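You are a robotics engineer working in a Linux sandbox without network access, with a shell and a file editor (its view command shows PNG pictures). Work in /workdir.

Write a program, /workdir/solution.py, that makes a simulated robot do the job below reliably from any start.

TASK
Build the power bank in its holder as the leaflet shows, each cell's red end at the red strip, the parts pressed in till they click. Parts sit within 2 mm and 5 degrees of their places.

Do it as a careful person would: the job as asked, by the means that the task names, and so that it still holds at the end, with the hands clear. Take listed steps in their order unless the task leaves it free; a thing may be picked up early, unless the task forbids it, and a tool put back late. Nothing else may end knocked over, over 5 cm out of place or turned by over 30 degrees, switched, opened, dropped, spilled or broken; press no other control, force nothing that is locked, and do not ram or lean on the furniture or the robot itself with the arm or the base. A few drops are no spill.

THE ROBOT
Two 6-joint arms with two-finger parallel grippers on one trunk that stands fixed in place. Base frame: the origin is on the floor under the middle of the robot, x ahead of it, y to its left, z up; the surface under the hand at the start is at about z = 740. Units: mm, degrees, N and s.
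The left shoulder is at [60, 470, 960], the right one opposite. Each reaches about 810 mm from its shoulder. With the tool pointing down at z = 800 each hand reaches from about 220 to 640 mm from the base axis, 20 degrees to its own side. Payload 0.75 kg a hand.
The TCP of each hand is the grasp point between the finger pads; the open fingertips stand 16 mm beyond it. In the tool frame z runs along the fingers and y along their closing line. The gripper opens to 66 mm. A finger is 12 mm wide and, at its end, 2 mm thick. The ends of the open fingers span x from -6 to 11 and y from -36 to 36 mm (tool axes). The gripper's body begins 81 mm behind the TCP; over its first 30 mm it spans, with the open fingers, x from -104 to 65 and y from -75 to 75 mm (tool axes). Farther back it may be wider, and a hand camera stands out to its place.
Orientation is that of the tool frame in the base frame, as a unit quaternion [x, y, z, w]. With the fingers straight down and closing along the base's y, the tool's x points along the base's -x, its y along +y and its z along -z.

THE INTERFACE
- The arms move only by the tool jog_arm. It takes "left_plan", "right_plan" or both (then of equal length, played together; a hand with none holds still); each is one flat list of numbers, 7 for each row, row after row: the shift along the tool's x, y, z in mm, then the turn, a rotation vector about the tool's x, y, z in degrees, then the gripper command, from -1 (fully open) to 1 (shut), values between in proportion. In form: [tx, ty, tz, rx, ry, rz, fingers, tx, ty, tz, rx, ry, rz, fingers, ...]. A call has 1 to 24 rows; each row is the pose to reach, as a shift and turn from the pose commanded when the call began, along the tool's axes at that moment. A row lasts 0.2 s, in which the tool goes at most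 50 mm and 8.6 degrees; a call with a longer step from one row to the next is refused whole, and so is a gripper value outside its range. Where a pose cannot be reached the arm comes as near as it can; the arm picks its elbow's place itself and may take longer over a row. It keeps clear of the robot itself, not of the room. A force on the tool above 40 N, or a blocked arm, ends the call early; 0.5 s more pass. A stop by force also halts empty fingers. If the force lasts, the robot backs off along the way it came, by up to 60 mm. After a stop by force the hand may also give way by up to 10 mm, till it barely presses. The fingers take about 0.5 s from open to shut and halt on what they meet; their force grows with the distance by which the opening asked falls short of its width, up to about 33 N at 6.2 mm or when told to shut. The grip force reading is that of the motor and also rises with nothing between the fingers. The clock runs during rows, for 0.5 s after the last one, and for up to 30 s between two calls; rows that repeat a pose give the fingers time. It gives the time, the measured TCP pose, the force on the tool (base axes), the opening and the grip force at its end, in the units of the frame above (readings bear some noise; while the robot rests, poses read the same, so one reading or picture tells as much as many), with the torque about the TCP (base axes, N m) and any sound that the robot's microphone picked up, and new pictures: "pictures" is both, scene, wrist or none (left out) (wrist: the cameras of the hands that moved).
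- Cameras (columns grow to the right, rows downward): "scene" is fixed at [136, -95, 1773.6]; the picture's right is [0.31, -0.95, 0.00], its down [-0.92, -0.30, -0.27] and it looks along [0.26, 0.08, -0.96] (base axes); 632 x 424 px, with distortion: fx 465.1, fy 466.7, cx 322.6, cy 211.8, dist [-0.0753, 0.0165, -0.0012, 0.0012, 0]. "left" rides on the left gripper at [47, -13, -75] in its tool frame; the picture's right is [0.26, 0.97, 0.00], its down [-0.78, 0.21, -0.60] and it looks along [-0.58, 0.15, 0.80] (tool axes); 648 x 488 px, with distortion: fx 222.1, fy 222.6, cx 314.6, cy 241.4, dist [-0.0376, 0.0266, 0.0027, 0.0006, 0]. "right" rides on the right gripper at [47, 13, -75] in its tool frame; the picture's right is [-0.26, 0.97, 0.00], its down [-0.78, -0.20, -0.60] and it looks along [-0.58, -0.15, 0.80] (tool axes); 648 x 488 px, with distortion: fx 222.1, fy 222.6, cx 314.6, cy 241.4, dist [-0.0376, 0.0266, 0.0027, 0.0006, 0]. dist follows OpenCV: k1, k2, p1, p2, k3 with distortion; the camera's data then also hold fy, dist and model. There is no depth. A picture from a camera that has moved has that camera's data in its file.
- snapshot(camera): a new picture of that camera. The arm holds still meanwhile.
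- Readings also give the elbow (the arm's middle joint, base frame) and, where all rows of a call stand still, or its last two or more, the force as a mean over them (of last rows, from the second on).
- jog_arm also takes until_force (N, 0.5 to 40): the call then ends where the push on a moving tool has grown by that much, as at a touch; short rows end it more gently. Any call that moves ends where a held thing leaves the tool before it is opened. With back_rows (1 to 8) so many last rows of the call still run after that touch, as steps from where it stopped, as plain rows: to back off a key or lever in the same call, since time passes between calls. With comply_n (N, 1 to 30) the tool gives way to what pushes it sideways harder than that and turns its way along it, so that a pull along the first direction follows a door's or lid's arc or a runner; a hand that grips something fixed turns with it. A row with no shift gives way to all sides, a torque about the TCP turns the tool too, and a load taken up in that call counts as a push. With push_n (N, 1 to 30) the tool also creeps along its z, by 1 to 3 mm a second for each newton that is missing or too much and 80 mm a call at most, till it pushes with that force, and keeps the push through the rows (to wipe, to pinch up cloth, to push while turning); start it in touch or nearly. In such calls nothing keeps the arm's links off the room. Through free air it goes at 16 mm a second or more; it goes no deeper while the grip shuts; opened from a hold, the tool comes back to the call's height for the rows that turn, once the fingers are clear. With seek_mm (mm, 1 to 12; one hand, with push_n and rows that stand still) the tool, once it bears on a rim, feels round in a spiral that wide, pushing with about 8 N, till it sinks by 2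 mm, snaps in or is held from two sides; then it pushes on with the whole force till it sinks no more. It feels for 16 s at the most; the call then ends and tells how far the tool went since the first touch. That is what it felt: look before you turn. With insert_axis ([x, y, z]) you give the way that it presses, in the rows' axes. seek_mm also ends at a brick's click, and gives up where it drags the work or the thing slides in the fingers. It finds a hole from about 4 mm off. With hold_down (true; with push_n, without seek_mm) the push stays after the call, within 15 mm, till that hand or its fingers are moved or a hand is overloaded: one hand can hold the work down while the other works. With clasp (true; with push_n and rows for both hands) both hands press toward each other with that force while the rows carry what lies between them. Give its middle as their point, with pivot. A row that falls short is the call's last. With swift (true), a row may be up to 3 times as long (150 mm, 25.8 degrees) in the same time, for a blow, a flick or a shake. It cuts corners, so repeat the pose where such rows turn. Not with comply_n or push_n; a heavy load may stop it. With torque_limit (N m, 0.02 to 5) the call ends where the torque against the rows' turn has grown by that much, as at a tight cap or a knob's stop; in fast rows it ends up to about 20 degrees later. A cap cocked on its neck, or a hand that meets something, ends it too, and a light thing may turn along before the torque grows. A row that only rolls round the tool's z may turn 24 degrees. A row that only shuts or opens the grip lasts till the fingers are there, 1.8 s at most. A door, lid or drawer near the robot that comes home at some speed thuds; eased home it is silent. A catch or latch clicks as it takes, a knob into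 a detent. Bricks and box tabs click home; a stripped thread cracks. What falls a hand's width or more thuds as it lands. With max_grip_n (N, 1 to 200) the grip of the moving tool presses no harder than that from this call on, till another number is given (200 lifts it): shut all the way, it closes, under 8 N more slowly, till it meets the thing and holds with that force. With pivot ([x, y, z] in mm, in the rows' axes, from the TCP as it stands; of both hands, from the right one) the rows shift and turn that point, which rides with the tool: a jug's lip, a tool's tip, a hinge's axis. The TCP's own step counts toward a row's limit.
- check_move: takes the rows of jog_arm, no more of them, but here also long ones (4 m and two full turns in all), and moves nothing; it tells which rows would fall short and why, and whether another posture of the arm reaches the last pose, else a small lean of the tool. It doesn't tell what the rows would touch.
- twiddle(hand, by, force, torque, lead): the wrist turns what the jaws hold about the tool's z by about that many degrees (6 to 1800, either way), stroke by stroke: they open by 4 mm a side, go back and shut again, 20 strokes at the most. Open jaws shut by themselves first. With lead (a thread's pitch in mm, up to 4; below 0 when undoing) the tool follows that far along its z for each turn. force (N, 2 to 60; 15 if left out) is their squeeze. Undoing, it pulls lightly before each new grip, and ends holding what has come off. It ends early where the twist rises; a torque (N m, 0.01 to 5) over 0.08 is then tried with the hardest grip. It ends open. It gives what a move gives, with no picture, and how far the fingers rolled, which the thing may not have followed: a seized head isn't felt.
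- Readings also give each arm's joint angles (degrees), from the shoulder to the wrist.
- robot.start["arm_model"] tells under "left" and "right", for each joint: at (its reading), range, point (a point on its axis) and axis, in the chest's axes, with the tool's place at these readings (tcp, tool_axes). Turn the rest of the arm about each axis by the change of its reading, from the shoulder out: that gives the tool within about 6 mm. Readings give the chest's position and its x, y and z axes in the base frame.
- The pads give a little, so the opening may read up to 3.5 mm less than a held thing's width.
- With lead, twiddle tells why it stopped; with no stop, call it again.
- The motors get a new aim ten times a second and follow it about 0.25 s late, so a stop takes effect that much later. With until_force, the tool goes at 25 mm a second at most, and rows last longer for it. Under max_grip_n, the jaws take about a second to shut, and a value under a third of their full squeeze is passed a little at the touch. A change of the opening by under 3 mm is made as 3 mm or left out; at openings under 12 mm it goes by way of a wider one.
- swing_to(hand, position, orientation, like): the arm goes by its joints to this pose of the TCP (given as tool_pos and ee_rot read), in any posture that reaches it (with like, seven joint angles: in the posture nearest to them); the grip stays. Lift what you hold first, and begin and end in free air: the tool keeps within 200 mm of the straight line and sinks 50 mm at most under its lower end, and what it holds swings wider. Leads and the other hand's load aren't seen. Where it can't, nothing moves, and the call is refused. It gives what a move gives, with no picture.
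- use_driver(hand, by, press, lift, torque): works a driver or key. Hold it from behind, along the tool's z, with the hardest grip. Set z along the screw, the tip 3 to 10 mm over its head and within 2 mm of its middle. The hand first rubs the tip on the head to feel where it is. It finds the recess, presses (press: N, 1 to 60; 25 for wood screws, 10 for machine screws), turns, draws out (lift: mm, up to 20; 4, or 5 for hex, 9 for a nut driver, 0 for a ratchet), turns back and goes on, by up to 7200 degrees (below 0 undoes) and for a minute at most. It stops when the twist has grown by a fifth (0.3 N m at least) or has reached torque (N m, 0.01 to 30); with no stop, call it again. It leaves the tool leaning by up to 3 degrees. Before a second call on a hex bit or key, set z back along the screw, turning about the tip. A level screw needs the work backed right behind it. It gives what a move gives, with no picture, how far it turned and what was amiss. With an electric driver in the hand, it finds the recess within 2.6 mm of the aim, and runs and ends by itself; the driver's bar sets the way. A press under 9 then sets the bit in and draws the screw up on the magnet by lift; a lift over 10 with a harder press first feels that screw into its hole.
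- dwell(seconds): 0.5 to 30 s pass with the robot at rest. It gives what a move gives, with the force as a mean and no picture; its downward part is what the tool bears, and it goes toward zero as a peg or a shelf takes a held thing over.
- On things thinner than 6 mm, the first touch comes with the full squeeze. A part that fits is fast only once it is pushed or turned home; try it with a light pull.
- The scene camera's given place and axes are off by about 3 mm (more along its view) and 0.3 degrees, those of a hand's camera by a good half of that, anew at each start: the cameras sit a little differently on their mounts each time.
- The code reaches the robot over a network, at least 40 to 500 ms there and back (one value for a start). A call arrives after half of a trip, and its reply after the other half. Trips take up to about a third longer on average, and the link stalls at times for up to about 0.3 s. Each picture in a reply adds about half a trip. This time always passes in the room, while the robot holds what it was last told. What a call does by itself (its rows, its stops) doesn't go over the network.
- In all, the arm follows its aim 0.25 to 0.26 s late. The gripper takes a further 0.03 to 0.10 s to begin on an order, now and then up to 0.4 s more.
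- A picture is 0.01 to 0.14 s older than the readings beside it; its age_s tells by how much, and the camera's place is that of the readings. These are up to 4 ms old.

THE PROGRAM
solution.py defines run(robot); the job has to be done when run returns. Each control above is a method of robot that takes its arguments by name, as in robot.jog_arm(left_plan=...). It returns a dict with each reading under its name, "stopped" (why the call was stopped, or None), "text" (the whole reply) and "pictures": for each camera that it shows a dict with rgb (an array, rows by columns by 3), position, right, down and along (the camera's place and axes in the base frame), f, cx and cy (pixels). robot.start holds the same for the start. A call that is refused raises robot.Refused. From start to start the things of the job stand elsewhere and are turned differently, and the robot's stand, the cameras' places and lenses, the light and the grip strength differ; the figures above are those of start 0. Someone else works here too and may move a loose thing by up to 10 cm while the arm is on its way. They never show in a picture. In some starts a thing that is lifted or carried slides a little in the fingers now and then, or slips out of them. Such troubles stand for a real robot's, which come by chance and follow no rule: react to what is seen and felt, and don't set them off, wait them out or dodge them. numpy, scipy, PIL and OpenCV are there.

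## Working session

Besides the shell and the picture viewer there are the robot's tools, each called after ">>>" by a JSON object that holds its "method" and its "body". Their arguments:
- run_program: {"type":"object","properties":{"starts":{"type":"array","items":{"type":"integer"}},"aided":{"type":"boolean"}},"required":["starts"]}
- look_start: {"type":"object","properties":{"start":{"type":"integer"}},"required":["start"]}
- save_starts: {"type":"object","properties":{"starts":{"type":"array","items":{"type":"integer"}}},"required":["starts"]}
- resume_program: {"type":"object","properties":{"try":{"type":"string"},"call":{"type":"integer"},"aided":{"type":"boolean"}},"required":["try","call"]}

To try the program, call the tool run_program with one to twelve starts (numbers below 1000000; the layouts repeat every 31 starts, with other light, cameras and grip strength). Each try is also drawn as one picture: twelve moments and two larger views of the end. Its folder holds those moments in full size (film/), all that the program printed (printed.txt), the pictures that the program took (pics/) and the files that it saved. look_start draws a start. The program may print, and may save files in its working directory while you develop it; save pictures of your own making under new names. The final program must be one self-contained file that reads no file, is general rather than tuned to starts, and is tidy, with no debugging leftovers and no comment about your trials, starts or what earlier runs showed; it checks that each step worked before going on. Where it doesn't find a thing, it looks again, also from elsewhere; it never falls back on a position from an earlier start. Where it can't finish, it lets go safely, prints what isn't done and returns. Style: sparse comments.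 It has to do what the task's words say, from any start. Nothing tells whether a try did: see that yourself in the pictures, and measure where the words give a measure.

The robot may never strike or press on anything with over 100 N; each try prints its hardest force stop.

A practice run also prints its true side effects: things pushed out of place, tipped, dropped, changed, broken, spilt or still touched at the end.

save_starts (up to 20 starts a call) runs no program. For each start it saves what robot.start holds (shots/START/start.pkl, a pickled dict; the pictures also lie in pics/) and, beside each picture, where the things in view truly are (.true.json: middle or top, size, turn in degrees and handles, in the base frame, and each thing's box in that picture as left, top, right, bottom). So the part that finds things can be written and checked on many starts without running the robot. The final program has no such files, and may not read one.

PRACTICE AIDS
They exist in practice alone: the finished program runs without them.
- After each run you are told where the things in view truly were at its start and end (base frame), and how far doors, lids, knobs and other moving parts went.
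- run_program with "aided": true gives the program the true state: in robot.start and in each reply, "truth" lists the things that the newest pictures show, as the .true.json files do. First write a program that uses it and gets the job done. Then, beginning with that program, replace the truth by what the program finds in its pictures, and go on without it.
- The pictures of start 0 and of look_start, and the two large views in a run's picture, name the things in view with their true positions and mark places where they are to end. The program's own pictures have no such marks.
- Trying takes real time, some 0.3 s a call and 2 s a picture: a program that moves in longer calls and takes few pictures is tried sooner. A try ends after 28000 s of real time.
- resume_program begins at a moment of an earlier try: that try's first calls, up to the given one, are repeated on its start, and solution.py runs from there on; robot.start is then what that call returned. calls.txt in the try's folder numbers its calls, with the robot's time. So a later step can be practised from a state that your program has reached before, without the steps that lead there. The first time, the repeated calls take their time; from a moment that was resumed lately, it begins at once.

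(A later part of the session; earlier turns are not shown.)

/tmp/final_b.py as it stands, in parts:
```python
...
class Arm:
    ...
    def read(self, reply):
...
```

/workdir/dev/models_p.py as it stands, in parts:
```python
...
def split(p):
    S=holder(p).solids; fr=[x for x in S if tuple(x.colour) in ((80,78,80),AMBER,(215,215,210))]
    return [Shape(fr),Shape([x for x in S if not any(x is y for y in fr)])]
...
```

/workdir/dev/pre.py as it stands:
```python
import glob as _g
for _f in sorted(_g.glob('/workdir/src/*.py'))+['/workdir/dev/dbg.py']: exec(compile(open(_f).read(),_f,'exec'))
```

>>> {"method": "run_program", "body": {"starts": [1021,1022,1023,1024,1025,1026], "aided": false}}

```text
start 1021: the program ran to its end; ended at 1580 s after 657 calls; force stops 0; side effects: none; picture: runs/112_start1021/film.png
truly, at the start (base frame, mm): red contact strip middle [640.0, 187.0, 754.0], turned -92.0 degrees; white contact strip middle [595.0, 189.0, 754.0], turned -92.0 degrees; protection board middle [524.0, -250.0, 754.0], turned -95.0 degrees; round cell middle [420.0, 250.0, 755.0], turned -92.0 degrees; round cell middle [326.0, 236.0, 749.0], turned -76.0 degrees; round cell middle [325.0, 169.0, 749.0], turned -162.0 degrees; round cell middle [574.0, 279.0, 754.0], turned -168.0 degrees; round cell middle [515.0, 192.0, 755.0], turned -92.0 degrees; round cell middle [510.0, 92.0, 752.0], turned 122.0 degrees; charger board middle [490.0, -330.0, 759.0], turned -99.0 degrees; charge gauge middle [696.0, -348.0, 745.0], turned -139.0 degrees; power button middle [410.0, -250.0, 750.0], turned -35.0 degrees; torch module middle [319.0, 55.0, 745.0], turned -165.0 degrees; upper shell middle [395.0, -49.0, 767.0], turned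 -98.0 degrees; thumb nut middle [450.0, 345.0, 758.0], turned -90.0 degrees; lower shell middle [535.0, -35.0, 762.0], turned -90.0 degrees
truly, at the end (base frame, mm): upper shell middle [535.0, -35.0, 773.0], turned -90.0 degrees; thumb nut middle [450.0, 445.0, 758.0], turned -90.0 degrees; thumb nut middle [450.0, 495.0, 758.0], turned -90.0 degrees; thumb nut middle [450.0, 395.0, 758.0], turned -90.0 degrees; rubber cushion middle [498.0, 445.0, 755.0], turned -90.0 degrees; rubber cushion middle [498.0, 495.0, 755.0], turned -90.0 degrees; thumb nut middle [450.0, 345.0, 758.0], turned -90.0 degrees; rubber cushion middle [498.0, 395.0, 755.0], turned -90.0 degrees; stop peg middle [542.0, 445.0, 760.0], turned -90.0 degrees; stop peg middle [542.0, 495.0, 760.0], turned -90.0 degrees; stop peg middle [542.0, 395.0, 760.0], turned -90.0 degrees; rubber cushion middle [498.0, 345.0, 755.0], turned -90.0 degrees; parts board middle [540.0, 420.0, 748.0], turned -90.0 degrees; stop peg middle [542.0, 345.0, 760.0], turned -90.0 degrees; cross bar middle [585.0, 420.0, 759.0], turned 0.0 degrees; parts board middle [449.0, -279.0, 747.0], turned -95.0 degrees
The power bank is built.

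start 1022: the program ran to its end; ended at 1755 s after 803 calls; force stops 5, the hardest at 41 N; side effects: none; picture: runs/112_start1022/film.png
truly, at the start (base frame, mm): red contact strip middle [630.0, 251.0, 754.0], turned -90.0 degrees; white contact strip middle [584.0, 251.0, 754.0], turned -90.0 degrees; protection board middle [587.0, -197.0, 754.0], turned -91.0 degrees; round cell middle [390.0, 447.0, 749.0], turned 76.0 degrees; round cell middle [349.0, 236.0, 753.0], turned 139.0 degrees; round cell middle [366.0, 136.0, 749.0], turned -88.0 degrees; round cell middle [460.0, 312.0, 755.0], turned 3.0 degrees; round cell middle [544.0, 264.0, 755.0], turned 169.0 degrees; round cell middle [463.0, 203.0, 756.0], turned -104.0 degrees; charger board middle [558.0, -280.0, 759.0], turned -95.0 degrees; charge gauge middle [642.0, 64.0, 745.0], turned -98.0 degrees; power button middle [611.0, -154.0, 750.0], turned 72.0 degrees; torch module middle [611.0, -97.0, 745.0], turned -49.0 degrees; upper shell middle [375.0, 5.0, 767.0], turned -125.0 degrees; thumb nut middle [450.0, 395.0, 758.0], turned -90.0 degrees; parts board middle [512.0, 251.0, 746.0], turned -90.0 degrees
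truly, at the end (base frame, mm): upper shell middle [535.0, 15.0, 773.0], turned -90.0 degrees; thumb nut middle [450.0, 445.0, 758.0], turned -90.0 degrees; thumb nut middle [450.0, 495.0, 758.0], turned -90.0 degrees; thumb nut middle [450.0, 395.0, 758.0], turned -90.0 degrees; thumb nut middle [450.0, 545.0, 758.0], turned -90.0 degrees; rubber cushion middle [498.0, 445.0, 755.0], turned -90.0 degrees; rubber cushion middle [498.0, 495.0, 755.0], turned -90.0 degrees; rubber cushion middle [498.0, 395.0, 755.0], turned -90.0 degrees; rubber cushion middle [498.0, 545.0, 755.0], turned -90.0 degrees; stop peg middle [542.0, 445.0, 760.0], turned -90.0 degrees; stop peg middle [542.0, 495.0, 760.0], turned -90.0 degrees; stop peg middle [542.0, 395.0, 760.0], turned -90.0 degrees; stop peg middle [542.0, 545.0, 760.0], turned -90.0 degrees; parts board middle [540.0, 470.0, 748.0], turned -90.0 degrees; cross bar middle [585.0, 470.0, 759.0], turned 0.0 degrees; cross bar middle [629.0, 470.0, 759.0], turned 0.0 degrees
The power bank is built.

start 1023: the program ran to its end; ended at 2152 s after 831 calls; force stops 1, the hardest at 40 N; side effects: none; picture: runs/112_start1023/film.png
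truly, at the start (base frame, mm): red contact strip middle [578.0, 150.0, 754.0], turned -90.0 degrees; white contact strip middle [532.0, 150.0, 754.0], turned -90.0 degrees; protection board middle [436.0, -268.0, 754.0], turned -80.0 degrees; round cell middle [286.0, 220.0, 753.0], turned 79.0 degrees; round cell middle [376.0, 128.0, 757.0], turned 56.0 degrees; round cell middle [281.0, 99.0, 749.0], turned -178.0 degrees; round cell middle [433.0, 259.0, 749.0], turned -89.0 degrees; round cell middle [453.0, 150.0, 755.0], turned -90.0 degrees; round cell middle [398.0, 47.0, 749.0], turned -78.0 degrees; charger board middle [424.0, -354.0, 759.0], turned -84.0 degrees; charge gauge middle [594.0, -186.0, 745.0], turned 37.0 degrees; power button middle [577.0, -67.0, 744.0], turned 90.0 degrees; torch module middle [627.0, -104.0, 745.0], turned 94.0 degrees; upper shell middle [321.0, -87.0, 767.0], turned -102.0 degrees; parts board middle [460.0, 150.0, 746.0], turned -90.0 degrees; thumb nut middle [400.0, 295.0, 758.0], turned -90.0 degrees
truly, at the end (base frame, mm): red contact strip middle [519.0, -64.0, 767.0], turned -90.0 degrees; white contact strip middle [451.0, -65.0, 767.0], turned -90.0 degrees; protection board middle [485.0, -134.0, 767.0], turned 0.0 degrees; round cell middle [485.0, -31.0, 767.0], turned -91.0 degrees; round cell middle [485.0, -98.0, 768.0], turned 91.0 degrees; round cell middle [485.0, -76.0, 767.0], turned -90.0 degrees; round cell middle [485.0, -54.0, 767.0], turned 90.0 degrees; round cell middle [485.0, -120.0, 768.0], turned -89.0 degrees; round cell middle [368.0, -80.0, 749.0], turned 2.0 degrees; charger board middle [485.0, -157.0, 762.0], turned -90.0 degrees; charge gauge middle [485.0, -149.0, 768.0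], turned -90.0 degrees; power button middle [460.0, -150.0, 768.0], turned 24.0 degrees; torch module middle [511.0, -161.0, 767.0], turned 89.0 degrees; upper shell middle [320.0, -87.0, 767.0], turned -103.0 degrees; thumb nut middle [400.0, 445.0, 758.0], turned -90.0 degrees; rubber cushion middle [448.0, 445.0, 755.0], turned -90.0 degrees
Stopped, since there is no way to take the cell to its place.
Not put in: cell, lid.

start 1024: the program ran to its end; ended at 1596 s after 642 calls; force stops 0; side effects: none; picture: runs/112_start1024/film.png
truly, at the start (base frame, mm): red contact strip middle [629.0, 192.0, 754.0], turned -88.0 degrees; white contact strip middle [584.0, 191.0, 754.0], turned -89.0 degrees; protection board middle [550.0, -252.0, 754.0], turned -93.0 degrees; round cell middle [322.0, 288.0, 749.0], turned 17.0 degrees; round cell middle [406.0, 186.0, 755.0], turned 92.0 degrees; round cell middle [326.0, 115.0, 749.0], turned -14.0 degrees; round cell middle [570.0, 248.0, 755.0], turned 165.0 degrees; round cell middle [504.0, 189.0, 755.0], turned -88.0 degrees; round cell middle [530.0, 132.0, 757.0], turned 66.0 degrees; charger board middle [518.0, -333.0, 759.0], turned -97.0 degrees; charge gauge middle [393.0, -233.0, 751.0], turned -158.0 degrees; power button middle [671.0, -176.0, 744.0], turned -121.0 degrees; torch module middle [338.0, -197.0, 745.0], turned 87.0 degrees; upper shell middle [416.0, -78.0, 767.0], turned -81.0 degrees; thumb nut middle [450.0, 345.0, 758.0], turned -90.0 degrees; parts board middle [511.0, 189.0, 746.0], turned -88.0 degrees
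truly, at the end (base frame, mm): upper shell middle [535.0, -35.0, 773.0], turned -90.0 degrees; thumb nut middle [450.0, 495.0, 758.0], turned -90.0 degrees; thumb nut middle [450.0, 445.0, 758.0], turned -90.0 degrees; thumb nut middle [450.0, 395.0, 758.0], turned -90.0 degrees; rubber cushion middle [498.0, 495.0, 755.0], turned -90.0 degrees; rubber cushion middle [498.0, 445.0, 755.0], turned -90.0 degrees; thumb nut middle [450.0, 345.0, 758.0], turned -90.0 degrees; rubber cushion middle [498.0, 395.0, 755.0], turned -90.0 degrees; stop peg middle [542.0, 495.0, 760.0], turned -90.0 degrees; stop peg middle [542.0, 445.0, 760.0], turned -90.0 degrees; stop peg middle [542.0, 395.0, 760.0], turned -90.0 degrees; rubber cushion middle [498.0, 345.0, 755.0], turned -90.0 degrees; parts board middle [540.0, 420.0, 748.0], turned -90.0 degrees; stop peg middle [542.0, 345.0, 760.0], turned -90.0 degrees; cross bar middle [585.0, 420.0, 759.0], turned 0.0 degrees; parts board middle [476.0, -283.0, 747.0], turned -93.0 degrees
The power bank is built.

start 1025: the program ran to its end; ended at 1549 s after 575 calls; force stops 0; side effects: none; picture: runs/112_start1025/film.png
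truly, at the start (base frame, mm): red contact strip middle [659.0, 247.0, 754.0], turned -90.0 degrees; white contact strip middle [613.0, 247.0, 754.0], turned -90.0 degrees; protection board middle [656.0, -185.0, 754.0], turned -93.0 degrees; round cell middle [400.0, 313.0, 755.0], turned 149.0 degrees; round cell middle [467.0, 223.0, 757.0], turned 153.0 degrees; round cell middle [331.0, 217.0, 749.0], turned -171.0 degrees; round cell middle [535.0, 302.0, 755.0], turned -90.0 degrees; round cell middle [534.0, 248.0, 755.0], turned -90.0 degrees; round cell middle [547.0, 165.0, 755.0], turned 79.0 degrees; charger board middle [625.0, -267.0, 759.0], turned -96.0 degrees; charge gauge middle [409.0, -277.0, 745.0], turned -107.0 degrees; power button middle [553.0, -198.0, 750.0], turned 138.0 degrees; torch module middle [544.0, -158.0, 751.0], turned -173.0 degrees; upper shell middle [359.0, 29.0, 767.0], turned -95.0 degrees; lower shell middle [535.0, 15.0, 762.0], turned -90.0 degrees; parts board middle [541.0, 247.0, 746.0], turned -90.0 degrees
truly, at the end (base frame, mm): upper shell middle [535.0, 15.0, 773.0], turned -90.0 degrees; thumb nut middle [450.0, 445.0, 758.0], turned -90.0 degrees; thumb nut middle [450.0, 495.0, 758.0], turned -90.0 degrees; thumb nut middle [450.0, 395.0, 758.0], turned -90.0 degrees; thumb nut middle [450.0, 545.0, 758.0], turned -90.0 degrees; rubber cushion middle [498.0, 445.0, 755.0], turned -90.0 degrees; rubber cushion middle [498.0, 495.0, 755.0], turned -90.0 degrees; rubber cushion middle [498.0, 395.0, 755.0], turned -90.0 degrees; rubber cushion middle [498.0, 545.0, 755.0], turned -90.0 degrees; stop peg middle [542.0, 445.0, 760.0], turned -90.0 degrees; stop peg middle [542.0, 495.0, 760.0], turned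 -90.0 degrees; stop peg middle [542.0, 395.0, 760.0], turned -90.0 degrees; stop peg middle [542.0, 545.0, 760.0], turned -90.0 degrees; parts board middle [540.0, 470.0, 748.0], turned -90.0 degrees; cross bar middle [585.0, 470.0, 759.0], turned 0.0 degrees; cross bar middle [629.0, 470.0, 759.0], turned 0.0 degrees
The power bank is built.

start 1026: the program ran to its end; ended at 1971 s after 849 calls; force stops 1, the hardest at 40 N; side effects: none; picture: runs/112_start1026/film.png
truly, at the start (base frame, mm): red contact strip middle [628.0, 200.0, 754.0], turned -90.0 degrees; white contact strip middle [582.0, 200.0, 754.0], turned -90.0 degrees; protection board middle [628.0, -230.0, 754.0], turned -85.0 degrees; round cell middle [408.0, 280.0, 755.0], turned 79.0 degrees; round cell middle [321.0, 249.0, 749.0], turned 86.0 degrees; round cell middle [320.0, 136.0, 749.0], turned 176.0 degrees; round cell middle [503.0, 254.0, 755.0], turned -90.0 degrees; round cell middle [444.0, 185.0, 755.0], turned -65.0 degrees; round cell middle [502.0, 89.0, 749.0], turned -67.0 degrees; charger board middle [609.0, -315.0, 759.0], turned -88.0 degrees; charge gauge middle [644.0, -74.0, 745.0], turned -68.0 degrees; power button middle [645.0, -171.0, 744.0], turned 98.0 degrees; torch module middle [421.0, -223.0, 745.0], turned -37.0 degrees; upper shell middle [375.0, -78.0, 767.0], turned -98.0 degrees; parts board middle [510.0, 200.0, 746.0], turned -90.0 degrees; thumb nut middle [450.0, 345.0, 758.0], turned -90.0 degrees
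truly, at the end (base frame, mm): upper shell middle [535.0, -35.0, 773.0], turned -90.0 degrees; thumb nut middle [450.0, 495.0, 758.0], turned -90.0 degrees; thumb nut middle [450.0, 445.0, 758.0], turned -90.0 degrees; thumb nut middle [450.0, 395.0, 758.0], turned -90.0 degrees; rubber cushion middle [498.0, 495.0, 755.0], turned -90.0 degrees; rubber cushion middle [498.0, 445.0, 755.0], turned -90.0 degrees; thumb nut middle [450.0, 345.0, 758.0], turned -90.0 degrees; rubber cushion middle [498.0, 395.0, 755.0], turned -90.0 degrees; stop peg middle [542.0, 495.0, 760.0], turned -90.0 degrees; stop peg middle [542.0, 445.0, 760.0], turned -90.0 degrees; stop peg middle [542.0, 395.0, 760.0], turned -90.0 degrees; rubber cushion middle [498.0, 345.0, 755.0], turned -90.0 degrees; parts board middle [540.0, 420.0, 748.0], turned -90.0 degrees; stop peg middle [542.0, 345.0, 760.0], turned -90.0 degrees; cross bar middle [585.0, 420.0, 759.0], turned 0.0 degrees; clamp base middle [525.0, 645.0, 770.0], turned -90.0 degrees
The power bank is built.
```

View /workdir/runs/112_start1023/film.png

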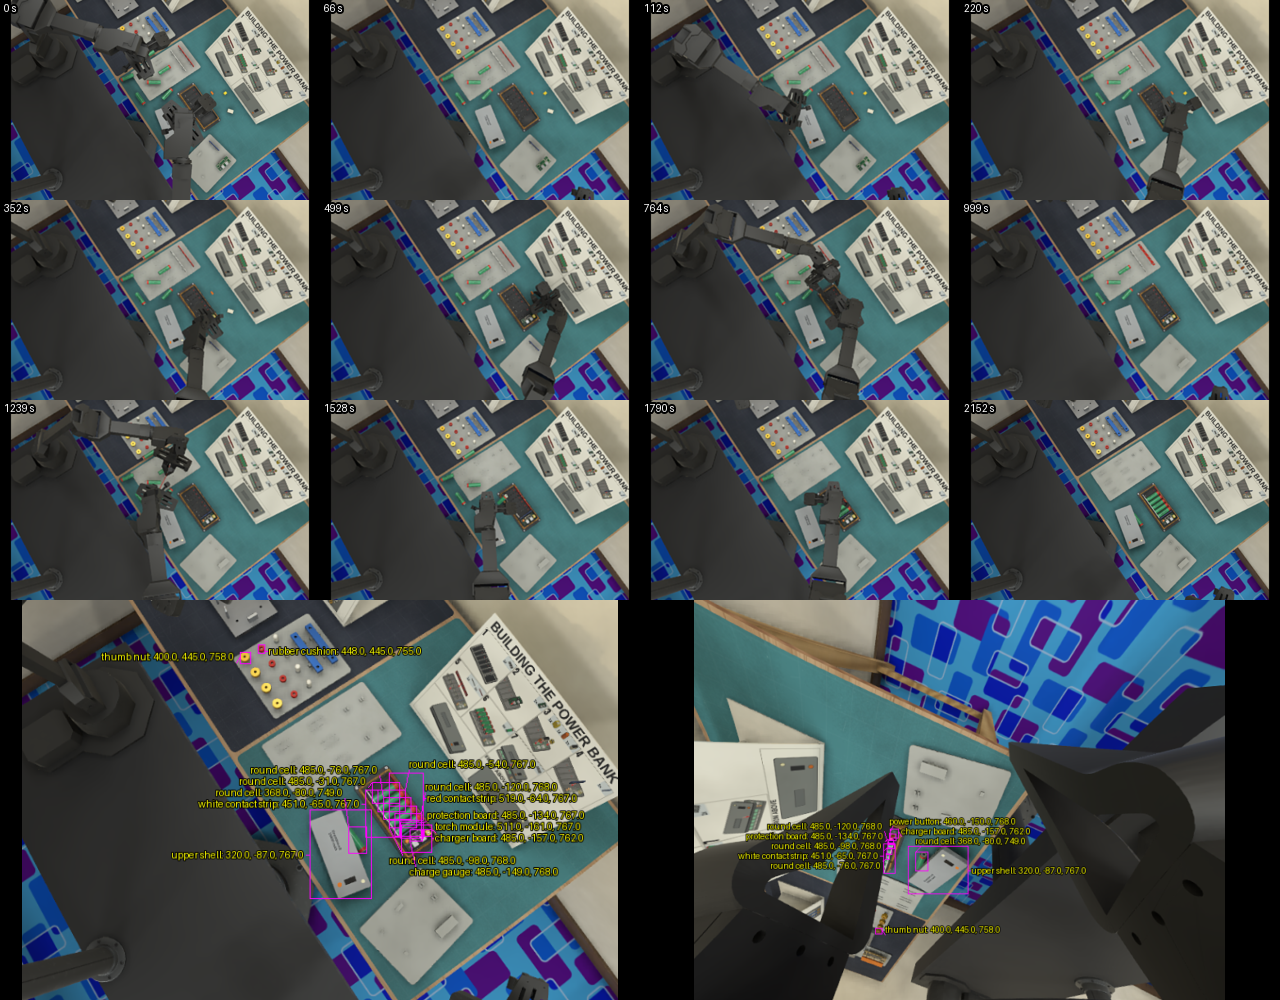

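```bash
cd /workdir; ls dev; ls runs/112_start1023; ls runs/112_start1023/pics | tail -30; tail -5 runs/112_start1023/calls.txt | cut -c1-200; cat dev/r5.py; cat dev/r1.py; cat dev/rec.py
```

```text
base0.py
build.py
cam0.py
dbg.py
e1.py
e2.py
e3.py
e4.py
e5.py
e6.py
e7.py
ed.py
lay.py
models_p.py
mont.py
offl.py
orth.py
pre.py
r1.py
r2.py
r3.py
r4.py
r5.py
r7.py
rec.py
trace.py
x.py
calls.txt
film
film.png
pics
printed.txt
solution.py
861_left.json
861_left.png
863_left.json
863_left.png
867_left.json
867_left.png
877_left.json
877_left.png
878_left.json
878_left.png
879_left.json
879_left.png
880_left.json
880_left.png
882_right.json
882_right.png
883_right.json
883_right.png
884_right.json
884_right.png
885_right.json
885_right.png
886_right.json
886_right.png
887_right.json
887_right.png
888_right.json
888_right.png
890_right.json
890_right.png
827 2121.5 s jog_arm
828 2143.7 s swing_to
829 2146.0 s jog_arm
830 2146.8 s swing_to
831 2151.5 s jog_arm
def run(robot):
    robot=Rec(robot); VERB[0]=CFG.get('v',2); LOUD[0]=CFG.get('loud',1)
    try:
        t=robot.start['t']; best=None
        for name,call in CFG['sts']:
            D=pickle.load(open(glob.glob('/workdir/runs/'+name)[0]+'/log.pkl','rb')); r=D['log'][call-D['base']][2]
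            d=norm(np.subtract(r['left_tool_pos'],robot.start['left_tool_pos']))+norm(np.subtract(r['right_tool_pos'],robot.start['right_tool_pos']))+abs(r['t']-t)/10
            if best is None or d<best[0]: best=d,name,call
        b=resumed(robot,*best[1:])
        exec(CFG.get('pre',''))
        for k in CFG['steps']: put_in(b,*STEPS[k]); look_over(b)
        if CFG.get('finish'):
            globals()['prepare']=lambda b:0; build(b)
        if CFG.get('withdraw'): withdraw(b)
    except GiveUp as e: say(0,'GIVEUP',e)
    except Exception: crash()
    finally: finish()
_run=run
def run(robot):
    robot=Rec(robot); VERB[0]=CFG.get('v',2); LOUD[0]=CFG.get('loud',0)
    try: _run(robot)
    except Exception: crash()
    finally: finish()


import pickle, time, os, copy, glob
np.set_printoptions(precision=2, suppress=True, linewidth=200)
LOG = []; STATES = {}; BENCH = []; BASE = [0]
def calls(): return BASE[0] + len(LOG) - 1
def light(r):
    r = dict(r, pictures={c: dict(p, rgb=None) for c, p in r.get('pictures', {}).items()}, text='')
    if 'truth' in r: r['truth'] = [{k: t[k] for k in ('name', 'centre', 'yaw', 'tilt', 'foot_top_z')} for t in r['truth']]
    return r
class Rec:
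    def __init__(s, r): s.r = r; s.start = r.start; s.Refused = r.Refused; LOG.append(('start', {}, r.start))
    def __getattr__(s, n):
        def f(**k):
            if BENCH: STATES[calls()] = state(BENCH[0])
            x = getattr(s.r, n)(**k)
            if n != 'check_move': LOG.append((n, k, light(x)))
            return x
        return f
def dump(**k):
    if BENCH: STATES[calls()] = state(BENCH[0])
    pickle.dump(STATES, open('states.pkl', 'wb'))
    pickle.dump(dict(k, log=LOG, base=BASE[0]), open('log.pkl', 'wb'))
def state(b):
    return dict(calls=calls(), clicks=b.link.clicks, holder=b.holder.T, shell=b.shell.T, sight=[(s[0].side, *s[1:]) for s in b.sightings], parts=[(p.name, p.T, p.seated) for p in b.parts], sided=[len(p.symmetries) < len(p.kind.symmetries) for p in b.parts],
              arms=[dict({k: copy.deepcopy(v) for k, v in a.__dict__.items() if k not in ('reply', 'link', 'held')}, held=b.parts.index(a.held) if a.held in b.parts else None) for a in b.arms])
def restore(b, st):
    b.holder.T = st['holder']; b.shell.T = st.get('shell', st['holder']); b.sightings = [(b.arms[s[0] == 'right'], *s[1:]) for s in st['sight']]
    b.parts = [Part(n, T) for n, T, _ in st['parts']]
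    for p, (_, _, s) in zip(b.parts, st['parts']): p.seated = s
    b.link.clicks = st.get('clicks', sum(p.seated and not p.kind.thin for p in b.parts))
    for p, s in zip(b.parts, st.get('sided', [])): p.symmetries = p.symmetries[::1 + s]
    for a, d in zip(b.arms, st['arms']): a.__dict__.update(copy.deepcopy(d)); a.held = None if d['held'] is None else b.parts[d['held']]
def resumed(robot, run, call):
    b = Bench(robot); d = glob.glob('/workdir/runs/%03d_*' % run if isinstance(run, int) else '/workdir/runs/' + run)[0]
    st = pickle.load(open(d + '/states.pkl', 'rb'))[call] if isinstance(call, int) else pickle.load(open(d + '/' + call + '.pkl', 'rb'))
    restore(b, st); BASE[0] = st['calls']; return b
```

```bash
cd /workdir; python - <<'EOF'
import glob,cv2,numpy as np,json
fs=sorted(glob.glob('runs/112_start1023/pics/*.png'),key=lambda f:int(f.split('/')[-1].split('_')[0]))
print([f.split('/')[-1][:-4] for f in fs[-50:]])
ims=[]
for f in fs[-48:]:
    im=cv2.imread(f); 
    if 'scene' not in f: im=im[::-1,::-1]
    im=cv2.resize(np.ascontiguousarray(im),(240,180)); cv2.putText(im,f.split('/')[-1][:-4],(3,14),0,0.5,(0,255,255),1); ims.append(im)
cv2.imwrite('/tmp/v.png',np.vstack([np.hstack(ims[i:i+8]) for i in range(0,48,8)]))
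print(open(fs[-1][:-3]+'json').read()[:600])
EOF
tail -95 runs/112_start1023/calls.txt | awk '{printf "%s %s %s; ",$1,$2,$4}'
```

```text
['722_right', '725_right', '729_right', '741_right', '744_left', '745_left', '749_left', '750_left', '757_right', '758_right', '767_right', '770_right', '771_right', '775_right', '780_right', '784_right', '795_left', '797_left', '798_left', '808_left', '811_left', '819_right', '820_right', '825_right', '826_right', '827_right', '831_right', '833_right', '837_right', '848_left', '850_left', '851_left', '855_left', '858_left', '859_left', '861_left', '863_left', '867_left', '877_left', '878_left', '879_left', '880_left', '882_right', '883_right', '884_right', '885_right', '886_right', '887_right', '888_right', '890_right']
{"position": [384.7, -90.4, 891.0], "right": [-0.2332, -0.9724, -0.0061], "down": [-0.8465, 0.1998, 0.4934], "along": [-0.4786, 0.1202, -0.8698], "f": 222.1, "cx": 314.6, "cy": 241.4, "fy": 222.6, "dist": [-0.0376, 0.0266, 0.0027, 0.0006, 0], "model": "radial", "age_s": 0.037}
737 1848.3 jog_arm; 738 1851.5 jog_arm; 739 1853.5 jog_arm; 740 1854.7 jog_arm; 741 1856.4 jog_arm; 742 1857.9 jog_arm; 743 1859.5 jog_arm; 744 1861.0 jog_arm; 745 1862.6 jog_arm; 746 1864.1 jog_arm; 747 1865.5 jog_arm; 748 1867.8 jog_arm; 749 1874.0 jog_arm; 750 1879.4 jog_arm; 751 1880.7 jog_arm; 752 1882.7 jog_arm; 753 1884.5 jog_arm; 754 1886.0 jog_arm; 755 1888.2 jog_arm; 756 1894.0 jog_arm; 757 1895.1 jog_arm; 758 1899.6 jog_arm; 759 1902.7 jog_arm; 760 1904.7 jog_arm; 761 1905.9 jog_arm; 762 1907.6 jog_arm; 763 1909.0 jog_arm; 764 1911.3 jog_arm; 765 1916.0 jog_arm; 766 1918.4 jog_arm; 767 1920.6 jog_arm; 768 1921.9 jog_arm; 769 1923.1 jog_arm; 770 1924.0 jog_arm; 771 1929.0 jog_arm; 772 1929.9 jog_arm; 773 1931.8 jog_arm; 774 1934.0 jog_arm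; 775 1934.9 swing_to; 776 1936.6 jog_arm; 777 1938.8 jog_arm; 778 1940.0 jog_arm; 779 1941.3 jog_arm; 780 1942.5 jog_arm; 781 1944.6 jog_arm; 782 1945.8 jog_arm; 783 1946.9 jog_arm; 784 1949.2 jog_arm; 785 1951.5 jog_arm; 786 1956.4 jog_arm; 787 1960.5 jog_arm; 788 1966.8 jog_arm; 789 1969.4 jog_arm; 790 1972.7 jog_arm; 791 1974.7 jog_arm; 792 1976.3 jog_arm; 793 1977.8 jog_arm; 794 1980.0 jog_arm; 795 1986.1 jog_arm; 796 1988.6 jog_arm; 797 1990.9 jog_arm; 798 1992.8 jog_arm; 799 1993.6 jog_arm; 800 1998.9 jog_arm; 801 1999.7 jog_arm; 802 2001.6 jog_arm; 803 2003.8 jog_arm; 804 2004.7 swing_to; 805 2006.2 jog_arm; 806 2008.5 jog_arm; 807 2009.8 jog_arm; 808 2011.0 jog_arm; 809 2012.3 jog_arm; 810 2014.6 jog_arm; 811 2016.0 jog_arm; 812 2017.1 jog_arm; 813 2019.3 jog_arm; 814 2021.6 jog_arm; 815 2024.2 jog_arm; 816 2027.2 jog_arm; 817 2030.4 jog_arm; 818 2033.8 jog_arm; 819 2039.1 jog_arm; 820 2043.6 jog_arm; 821 2046.6 jog_arm; 822 2050.2 jog_arm; 823 2053.3 jog_arm; 824 2059.2 jog_arm; 825 2070.7 jog_arm; 826 2095.6 jog_arm; 827 2121.5 jog_arm; 828 2143.7 swing_to; 829 2146.0 jog_arm; 830 2146.8 swing_to; 831 2151.5 jog_arm; 
```

View /tmp/v.png

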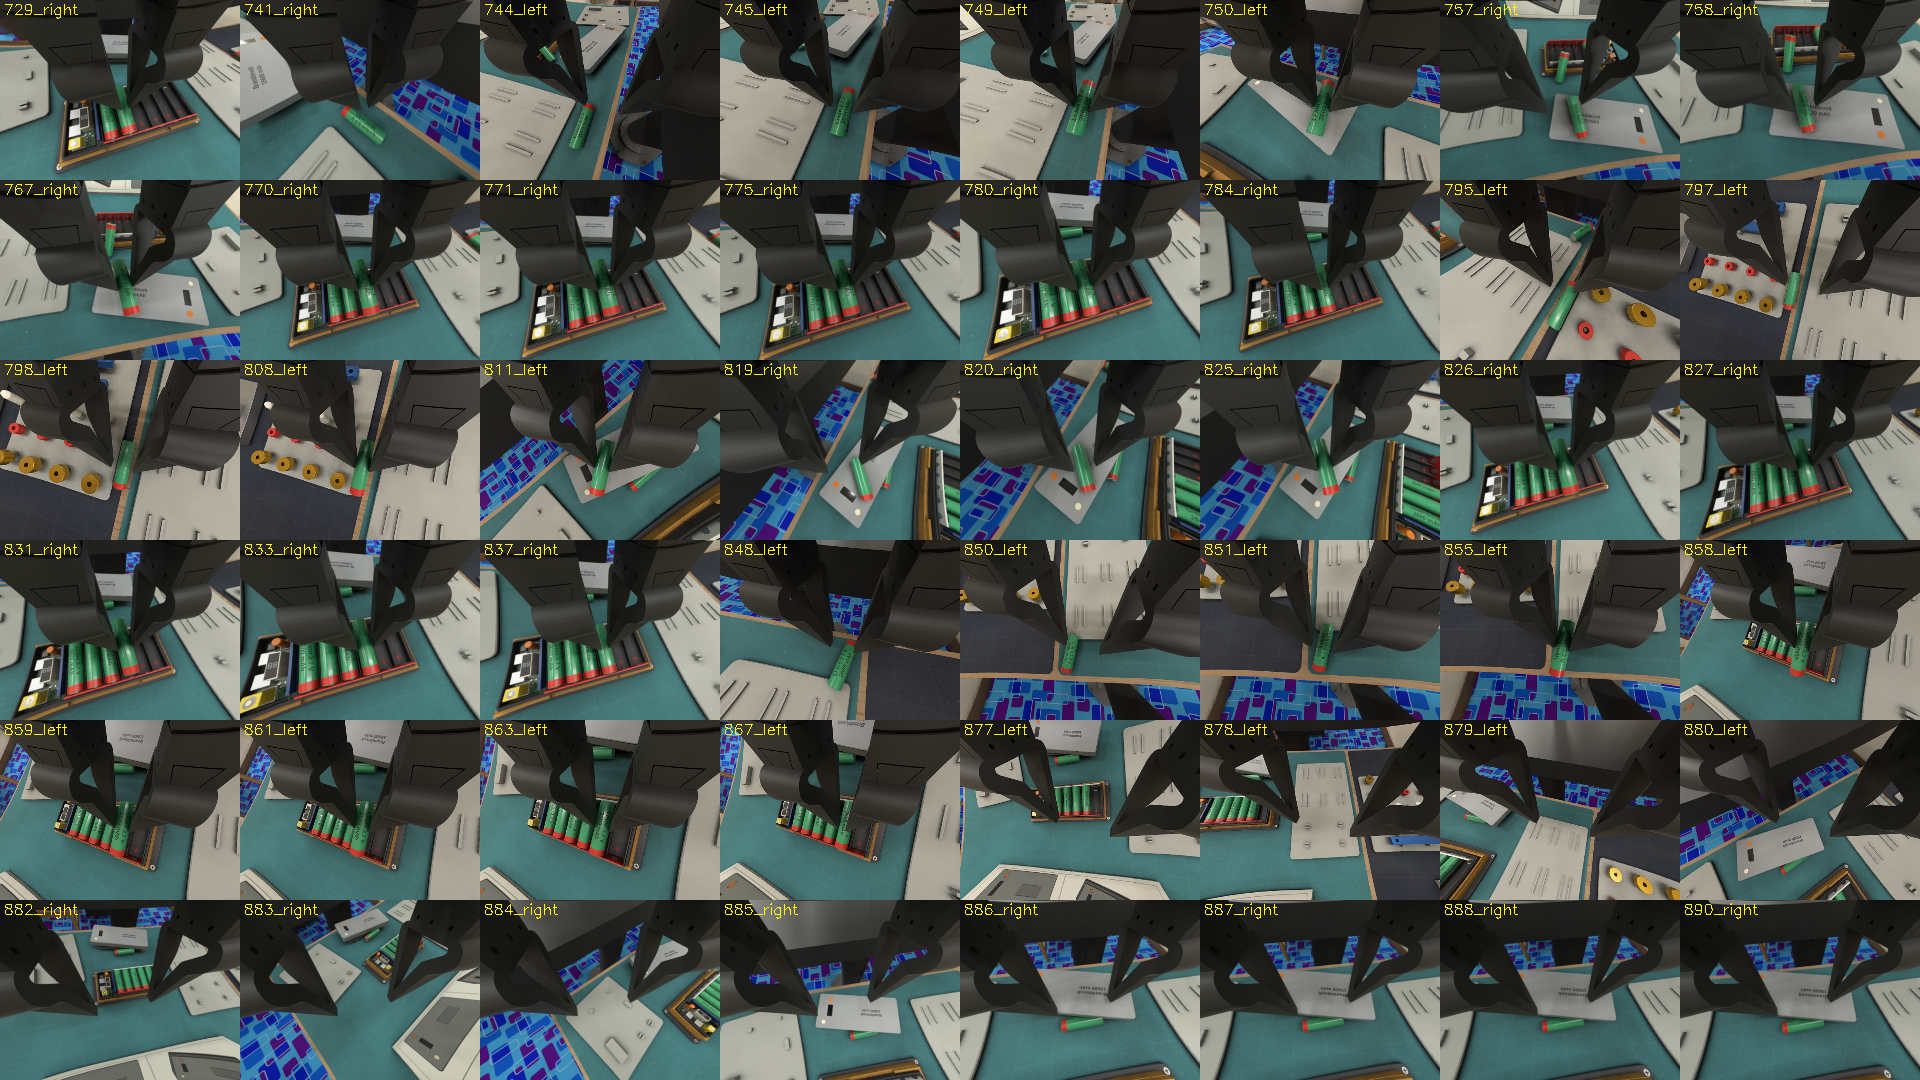

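```bash
cd /workdir; grep -n "def attitudes" -B2 -A12 src/*.py; grep -n "def obstacles" -A14 src/f_bench.py; grep -n "def things" -A8 src/f_bench.py; grep -n "def strain" -A14 src/*.py;  grep -n "def clearance" -A16 src/*.py; grep -n "def hand(" -A8 src/*.py; grep -n "def bench_at" -A10 dev/dbg.py; grep -n "def on_mat" -A6 src/*.py
```

```text
src/f_bench.py-9-
src/f_bench.py-10-
src/f_bench.py:11:def attitudes(step):
src/f_bench.py-12-    """A grid of the tool's swings, tilts and rolls."""
src/f_bench.py-13-    swing, tilt, roll = np.mgrid[-60:61:5 * step, 0:55:step, 0:360:5 * step]
src/f_bench.py-14-    return spin(2, swing) @ spin(1, -tilt) @ DOWN @ spin(2, roll)
src/f_bench.py-15-
src/f_bench.py-16-
src/f_bench.py-17-def strain(q):
src/f_bench.py-18-    """How awkward a posture is; endless where the joints do not allow it."""
src/f_bench.py-19-    _, shoulder, elbow, forearm, wrist, roll = np.moveaxis(q, -1, 0)
src/f_bench.py-20-    points, _, T = linkage(np.zeros(3), q)
src/f_bench.py-21-    (x, y, _), (back_x, back_y, back_z) = np.moveaxis(points[..., 3, :], -1, 0), np.moveaxis(T[..., :3, :] @ (-104, 0, -96, 1), -1, 0)
src/f_bench.py-22-    from_body = np.min([(np.hypot(x + SHOULDER[0], SHOULDER[1] - abs(y)) - 200) / 2.5, (x - 115) / 2,
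src/f_bench.py-23-                        np.maximum(back_x - 135, back_z + 130), np.hypot(back_x, back_y) - 150], 0)
66:    def obstacles(self, but=None):
67-        return self.things(but) + self.stands + [Body(BEHIND, self.holder.T), Body(BESIDE, self.holder.T)]
68-
69-    def on_mat(self, points):
70-        """Which points lie well within the table's edges."""
71-        return (np.abs(points[..., :2] - self.holder.T[:2, 3]) < (185, 290)).all(-1)
72-
73-    def strain(self, arm, T):
74-        """How awkward poses of the tool are, the more so where they have been tried before; endless beyond a limit."""
75-        tries = sum((a is arm) & (norm(T[:, :3, 3] - P[:3, 3]) < 25) & ((T[:, :3, :3] * P[:3, :3]).sum((1, 2)) > 2.88)
76-                    for a, P in self.tried)
77-        cost = np.maximum(strain(arm.joints_for(T)), strain(arm.joints_for(shifted(T, Z * 15)))) + 2 * tries ** 2
78-        return np.where(cost < 40, cost, np.inf)
79-
80-    def loaded(self, arm, T):
58:    def things(self, but=None):
59-        return [self.holder, self.shell] + [p for p in self.parts if p is not but and all(p is not arm.held for arm in self.arms)]
60-
61-    def landmarks(self, part=None):
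62-        """The things to steer by at the holder, first the one that takes a part."""
63-        marks = [self.shell, self.holder] + [p for p in self.parts if p.seated]
64-        return sorted(marks, key=lambda b: not (part and part.name in SOCKETS and b.shape is SHAPES['charger']))
65-
66-    def obstacles(self, but=None):
src/f_bench.py:17:def strain(q):
src/f_bench.py-18-    """How awkward a posture is; endless where the joints do not allow it."""
src/f_bench.py-19-    _, shoulder, elbow, forearm, wrist, roll = np.moveaxis(q, -1, 0)
src/f_bench.py-20-    points, _, T = linkage(np.zeros(3), q)
src/f_bench.py-21-    (x, y, _), (back_x, back_y, back_z) = np.moveaxis(points[..., 3, :], -1, 0), np.moveaxis(T[..., :3, :] @ (-104, 0, -96, 1), -1, 0)
src/f_bench.py-22-    from_body = np.min([(np.hypot(x + SHOULDER[0], SHOULDER[1] - abs(y)) - 200) / 2.5, (x - 115) / 2,
src/f_bench.py-23-                        np.maximum(back_x - 135, back_z + 130), np.hypot(back_x, back_y) - 150], 0)
src/f_bench.py-24-    excesses = ((58 - elbow) / 12, (42 - elbow) / 3, (28 - wrist) / 8, (shoulder - 62) / 4, (abs(roll) - 158) / 8, abs(forearm) / 70,
src/f_bench.py-25-                (22 - from_body) / 4)
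src/f_bench.py-26-    return np.where(((q > LOWEST) & (q < HIGHEST)).all(-1) & (from_body > 0), (np.maximum(excesses, 0) ** 2).sum(0), np.inf)
src/f_bench.py-27-
src/f_bench.py-28-
src/f_bench.py-29-def pointed(arm, tip, tilt, roll=0.0, swing=0.0):
src/f_bench.py-30-    """The tool with its tips at a point, leaning away from the shoulder."""
src/f_bench.py-31-    R = turn(Z * (heading(np.asarray(tip) - arm.shoulder) + swing)) @ turn(-Y * tilt) @ DOWN @ turn(Z * (roll + swing))
--
src/f_bench.py:73:    def strain(self, arm, T):
src/f_bench.py-74-        """How awkward poses of the tool are, the more so where they have been tried before; endless beyond a limit."""
src/f_bench.py-75-        tries = sum((a is arm) & (norm(T[:, :3, 3] - P[:3, 3]) < 25) & ((T[:, :3, :3] * P[:3, :3]).sum((1, 2)) > 2.88)
src/f_bench.py-76-                    for a, P in self.tried)
src/f_bench.py-77-        cost = np.maximum(strain(arm.joints_for(T)), strain(arm.joints_for(shifted(T, Z * 15)))) + 2 * tries ** 2
src/f_bench.py-78-        return np.where(cost < 40, cost, np.inf)
src/f_bench.py-79-
src/f_bench.py-80-    def loaded(self, arm, T):
src/f_bench.py-81-        return hand(T, max(arm.opening, arm.grip)) + ([Body(arm.held.shape, T @ arm.hold)] if arm.held else [])
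src/f_bench.py-82-
src/f_bench.py-83-    def way(self, arm, q):
src/f_bench.py-84-        """A joint path to q that arches over what is in between."""
src/f_bench.py-85-        around = self.obstacles() + self.loaded(self.other(arm), self.other(arm).tool)
src/f_bench.py-86-
src/f_bench.py-87-        def room(posture):
src/a_geom.py:180:def clearance(these, those, far=6.0):
src/a_geom.py-181-    least = far
src/a_geom.py-182-    for a, b in itertools.product(these, those):
src/a_geom.py-183-        if norm(a.middle - b.middle) < a.shape.radius + b.shape.radius + far:
src/a_geom.py-184-            least = min(least, a.distances(apply(b.T, b.shape.skin), far).min(), b.distances(apply(a.T, a.shape.skin), far).min())
src/a_geom.py-185-    return least
src/d_arm.py:184:def hand(T, opening, fitted=False):
src/d_arm.py-185-    """The two fingers and the gripper's body."""
src/d_arm.py-186-    return [Body(shape, T @ pose(Y * side * np.clip(opening, 0, OPEN) / 2), fitted) for shape, side in zip(FINGERS, SIDES)] + \
src/d_arm.py-187-           [Body(PALM, T, False)]
src/d_arm.py-188-
src/d_arm.py-189-
src/d_arm.py-190-def send(aims, pictures='none'):
src/d_arm.py-191-    """Plays rows of joint aims for one arm or both, cut up so that the robot accepts them."""
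src/d_arm.py-192-    arms = list(aims)
82:def bench_at(D,call):
83-    b=Bench(type('R',(),dict(start=D['log'][0][2],Refused=KeyError))); restore(b,D['states'][call])
84-    for a in b.arms: a.reply=D['log'][call-D['base']][2]
85-    return b
86-def bench_of(D,run,name):
87-    b=Bench(type('R',(),dict(start=D['log'][0][2],Refused=KeyError))); restore(b,pickle.load(open(rundir(run)+f'/{name}.pkl','rb'))); return b
88-def views_of(D,b,idx):
89-    out=[]
90-    for k,i in idx:
91-        if k=='scene': continue
92-        A=b.arms[k=='right']; r=D['log'][i][2]; A.read(r); v=View(r['pictures'][k],A.camera_at(A.q),fingers=hand(A.tool,A.opening)[:2]); v.side=k; out.append(v)
src/f_bench.py:69:    def on_mat(self, points):
src/f_bench.py-70-        """Which points lie well within the table's edges."""
src/f_bench.py-71-        return (np.abs(points[..., :2] - self.holder.T[:2, 3]) < (185, 290)).all(-1)
src/f_bench.py-72-
src/f_bench.py-73-    def strain(self, arm, T):
src/f_bench.py-74-        """How awkward poses of the tool are, the more so where they have been tried before; endless beyond a limit."""
src/f_bench.py-75-        tries = sum((a is arm) & (norm(T[:, :3, 3] - P[:3, 3]) < 25) & ((T[:, :3, :3] * P[:3, :3]).sum((1, 2)) > 2.88)
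```

```bash
cd /workdir; python - <<'EOF'
import cv2,numpy as np
ims=[]
for n in ['725_right','729_right','757_right','767_right','885_right','890_right']:
    im=cv2.imread(f'runs/112_start1023/pics/{n}.png')[::-1,::-1].copy(); cv2.putText(im,n,(3,14),0,0.5,(0,255,255),1); ims.append(im)
cv2.imwrite('/tmp/v.png',np.vstack([np.hstack(ims[i:i+3]) for i in (0,3)]))
EOF
ls runs/112_start1023/pics | grep png | sed 's/.png//' | awk -F_ '$1>600 && $1<745' | tr '\n' ' '
```

```text
601_right 610_right 611_right 614_right 615_right 625_right 626_right 632_left 633_left 634_left 637_left 638_left 643_left 644_left 651_right 652_right 662_right 663_right 664_right 668_right 673_right 677_right 687_right 691_left 692_left 700_left 702_left 710_right 711_right 716_right 717_right 718_right 722_right 725_right 729_right 741_right 744_left 
```

View /tmp/v.png

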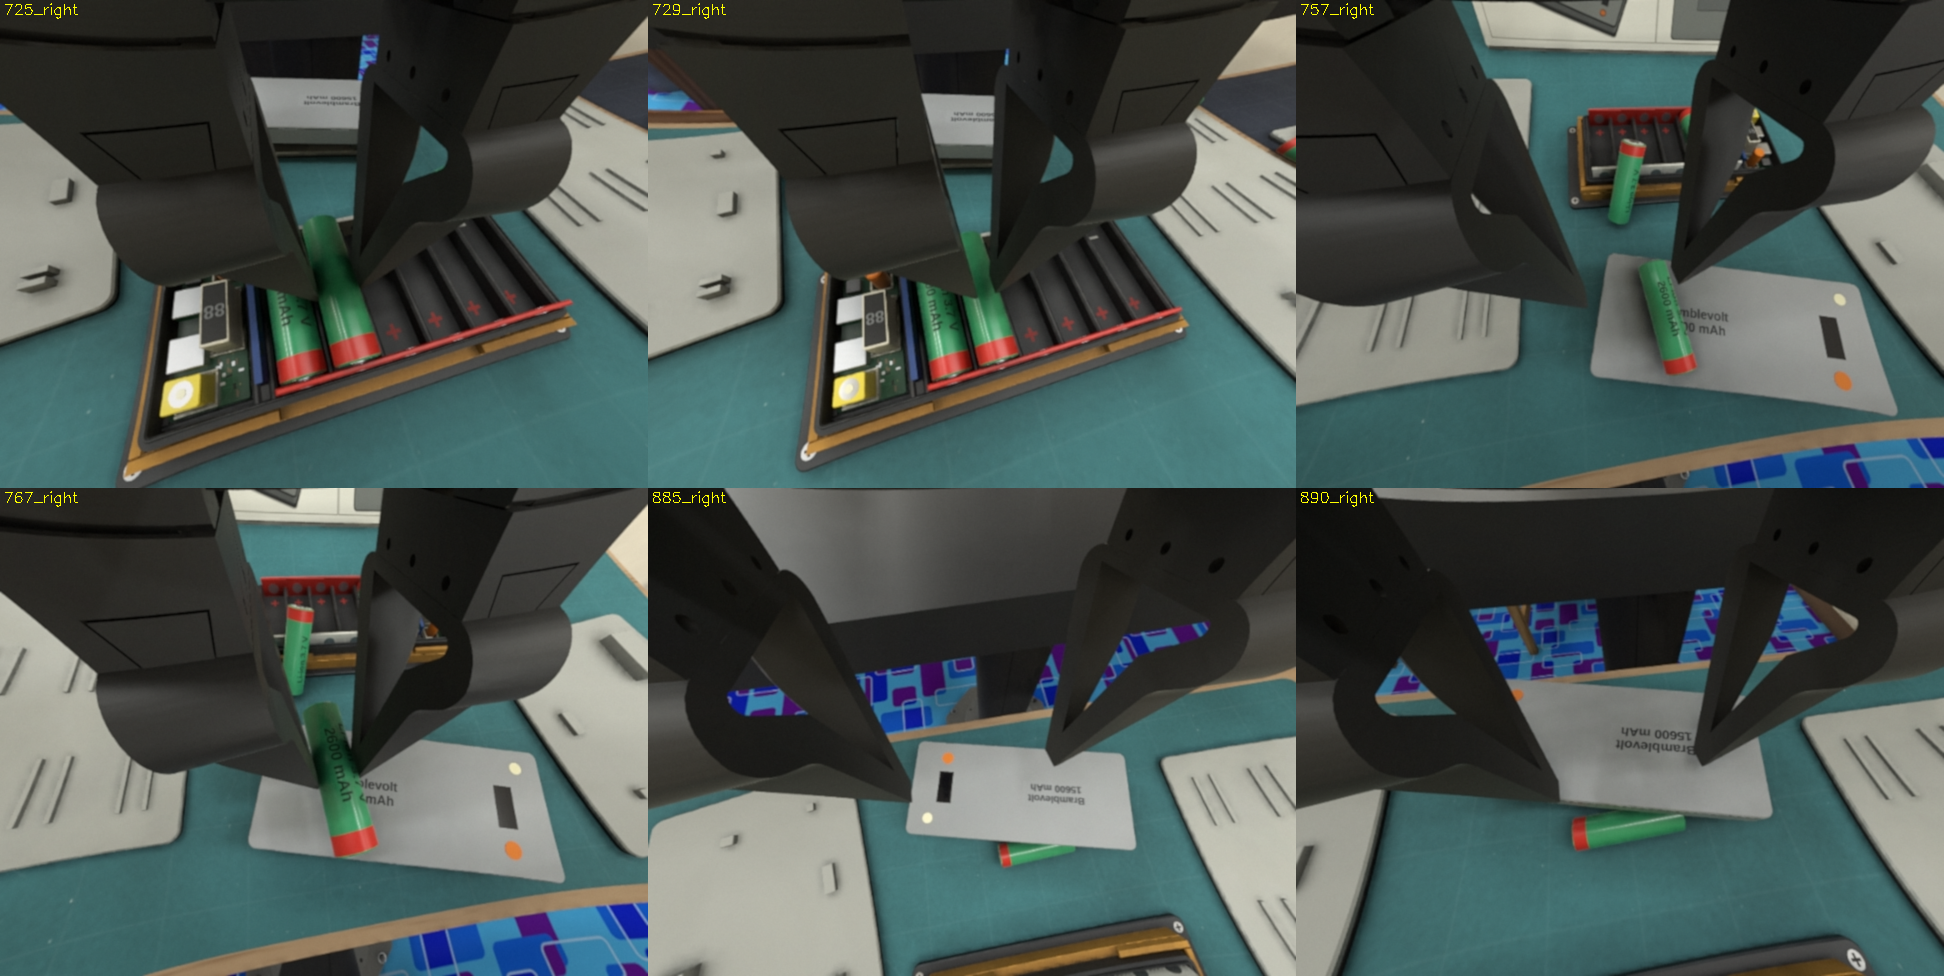

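```bash
cd /workdir; python - <<'EOF'
import cv2,numpy as np
ims=[]
for n in '601_right 610_right 611_right 614_right 615_right 625_right 626_right 632_left 633_left 634_left 637_left 638_left 643_left 644_left 651_right 652_right 662_right 663_right 664_right 668_right 673_right 677_right 687_right 691_left 692_left 700_left 702_left 710_right 711_right 716_right'.split():
    im=cv2.resize(cv2.imread(f'runs/112_start1023/pics/{n}.png')[::-1,::-1].copy(),(300,226)); cv2.putText(im,n,(3,14),0,0.5,(0,255,255),1); ims.append(im)
cv2.imwrite('/tmp/v.png',np.vstack([np.hstack(ims[i:i+6]) for i in range(0,30,6)]))
EOF
```

```text
(no output)
```

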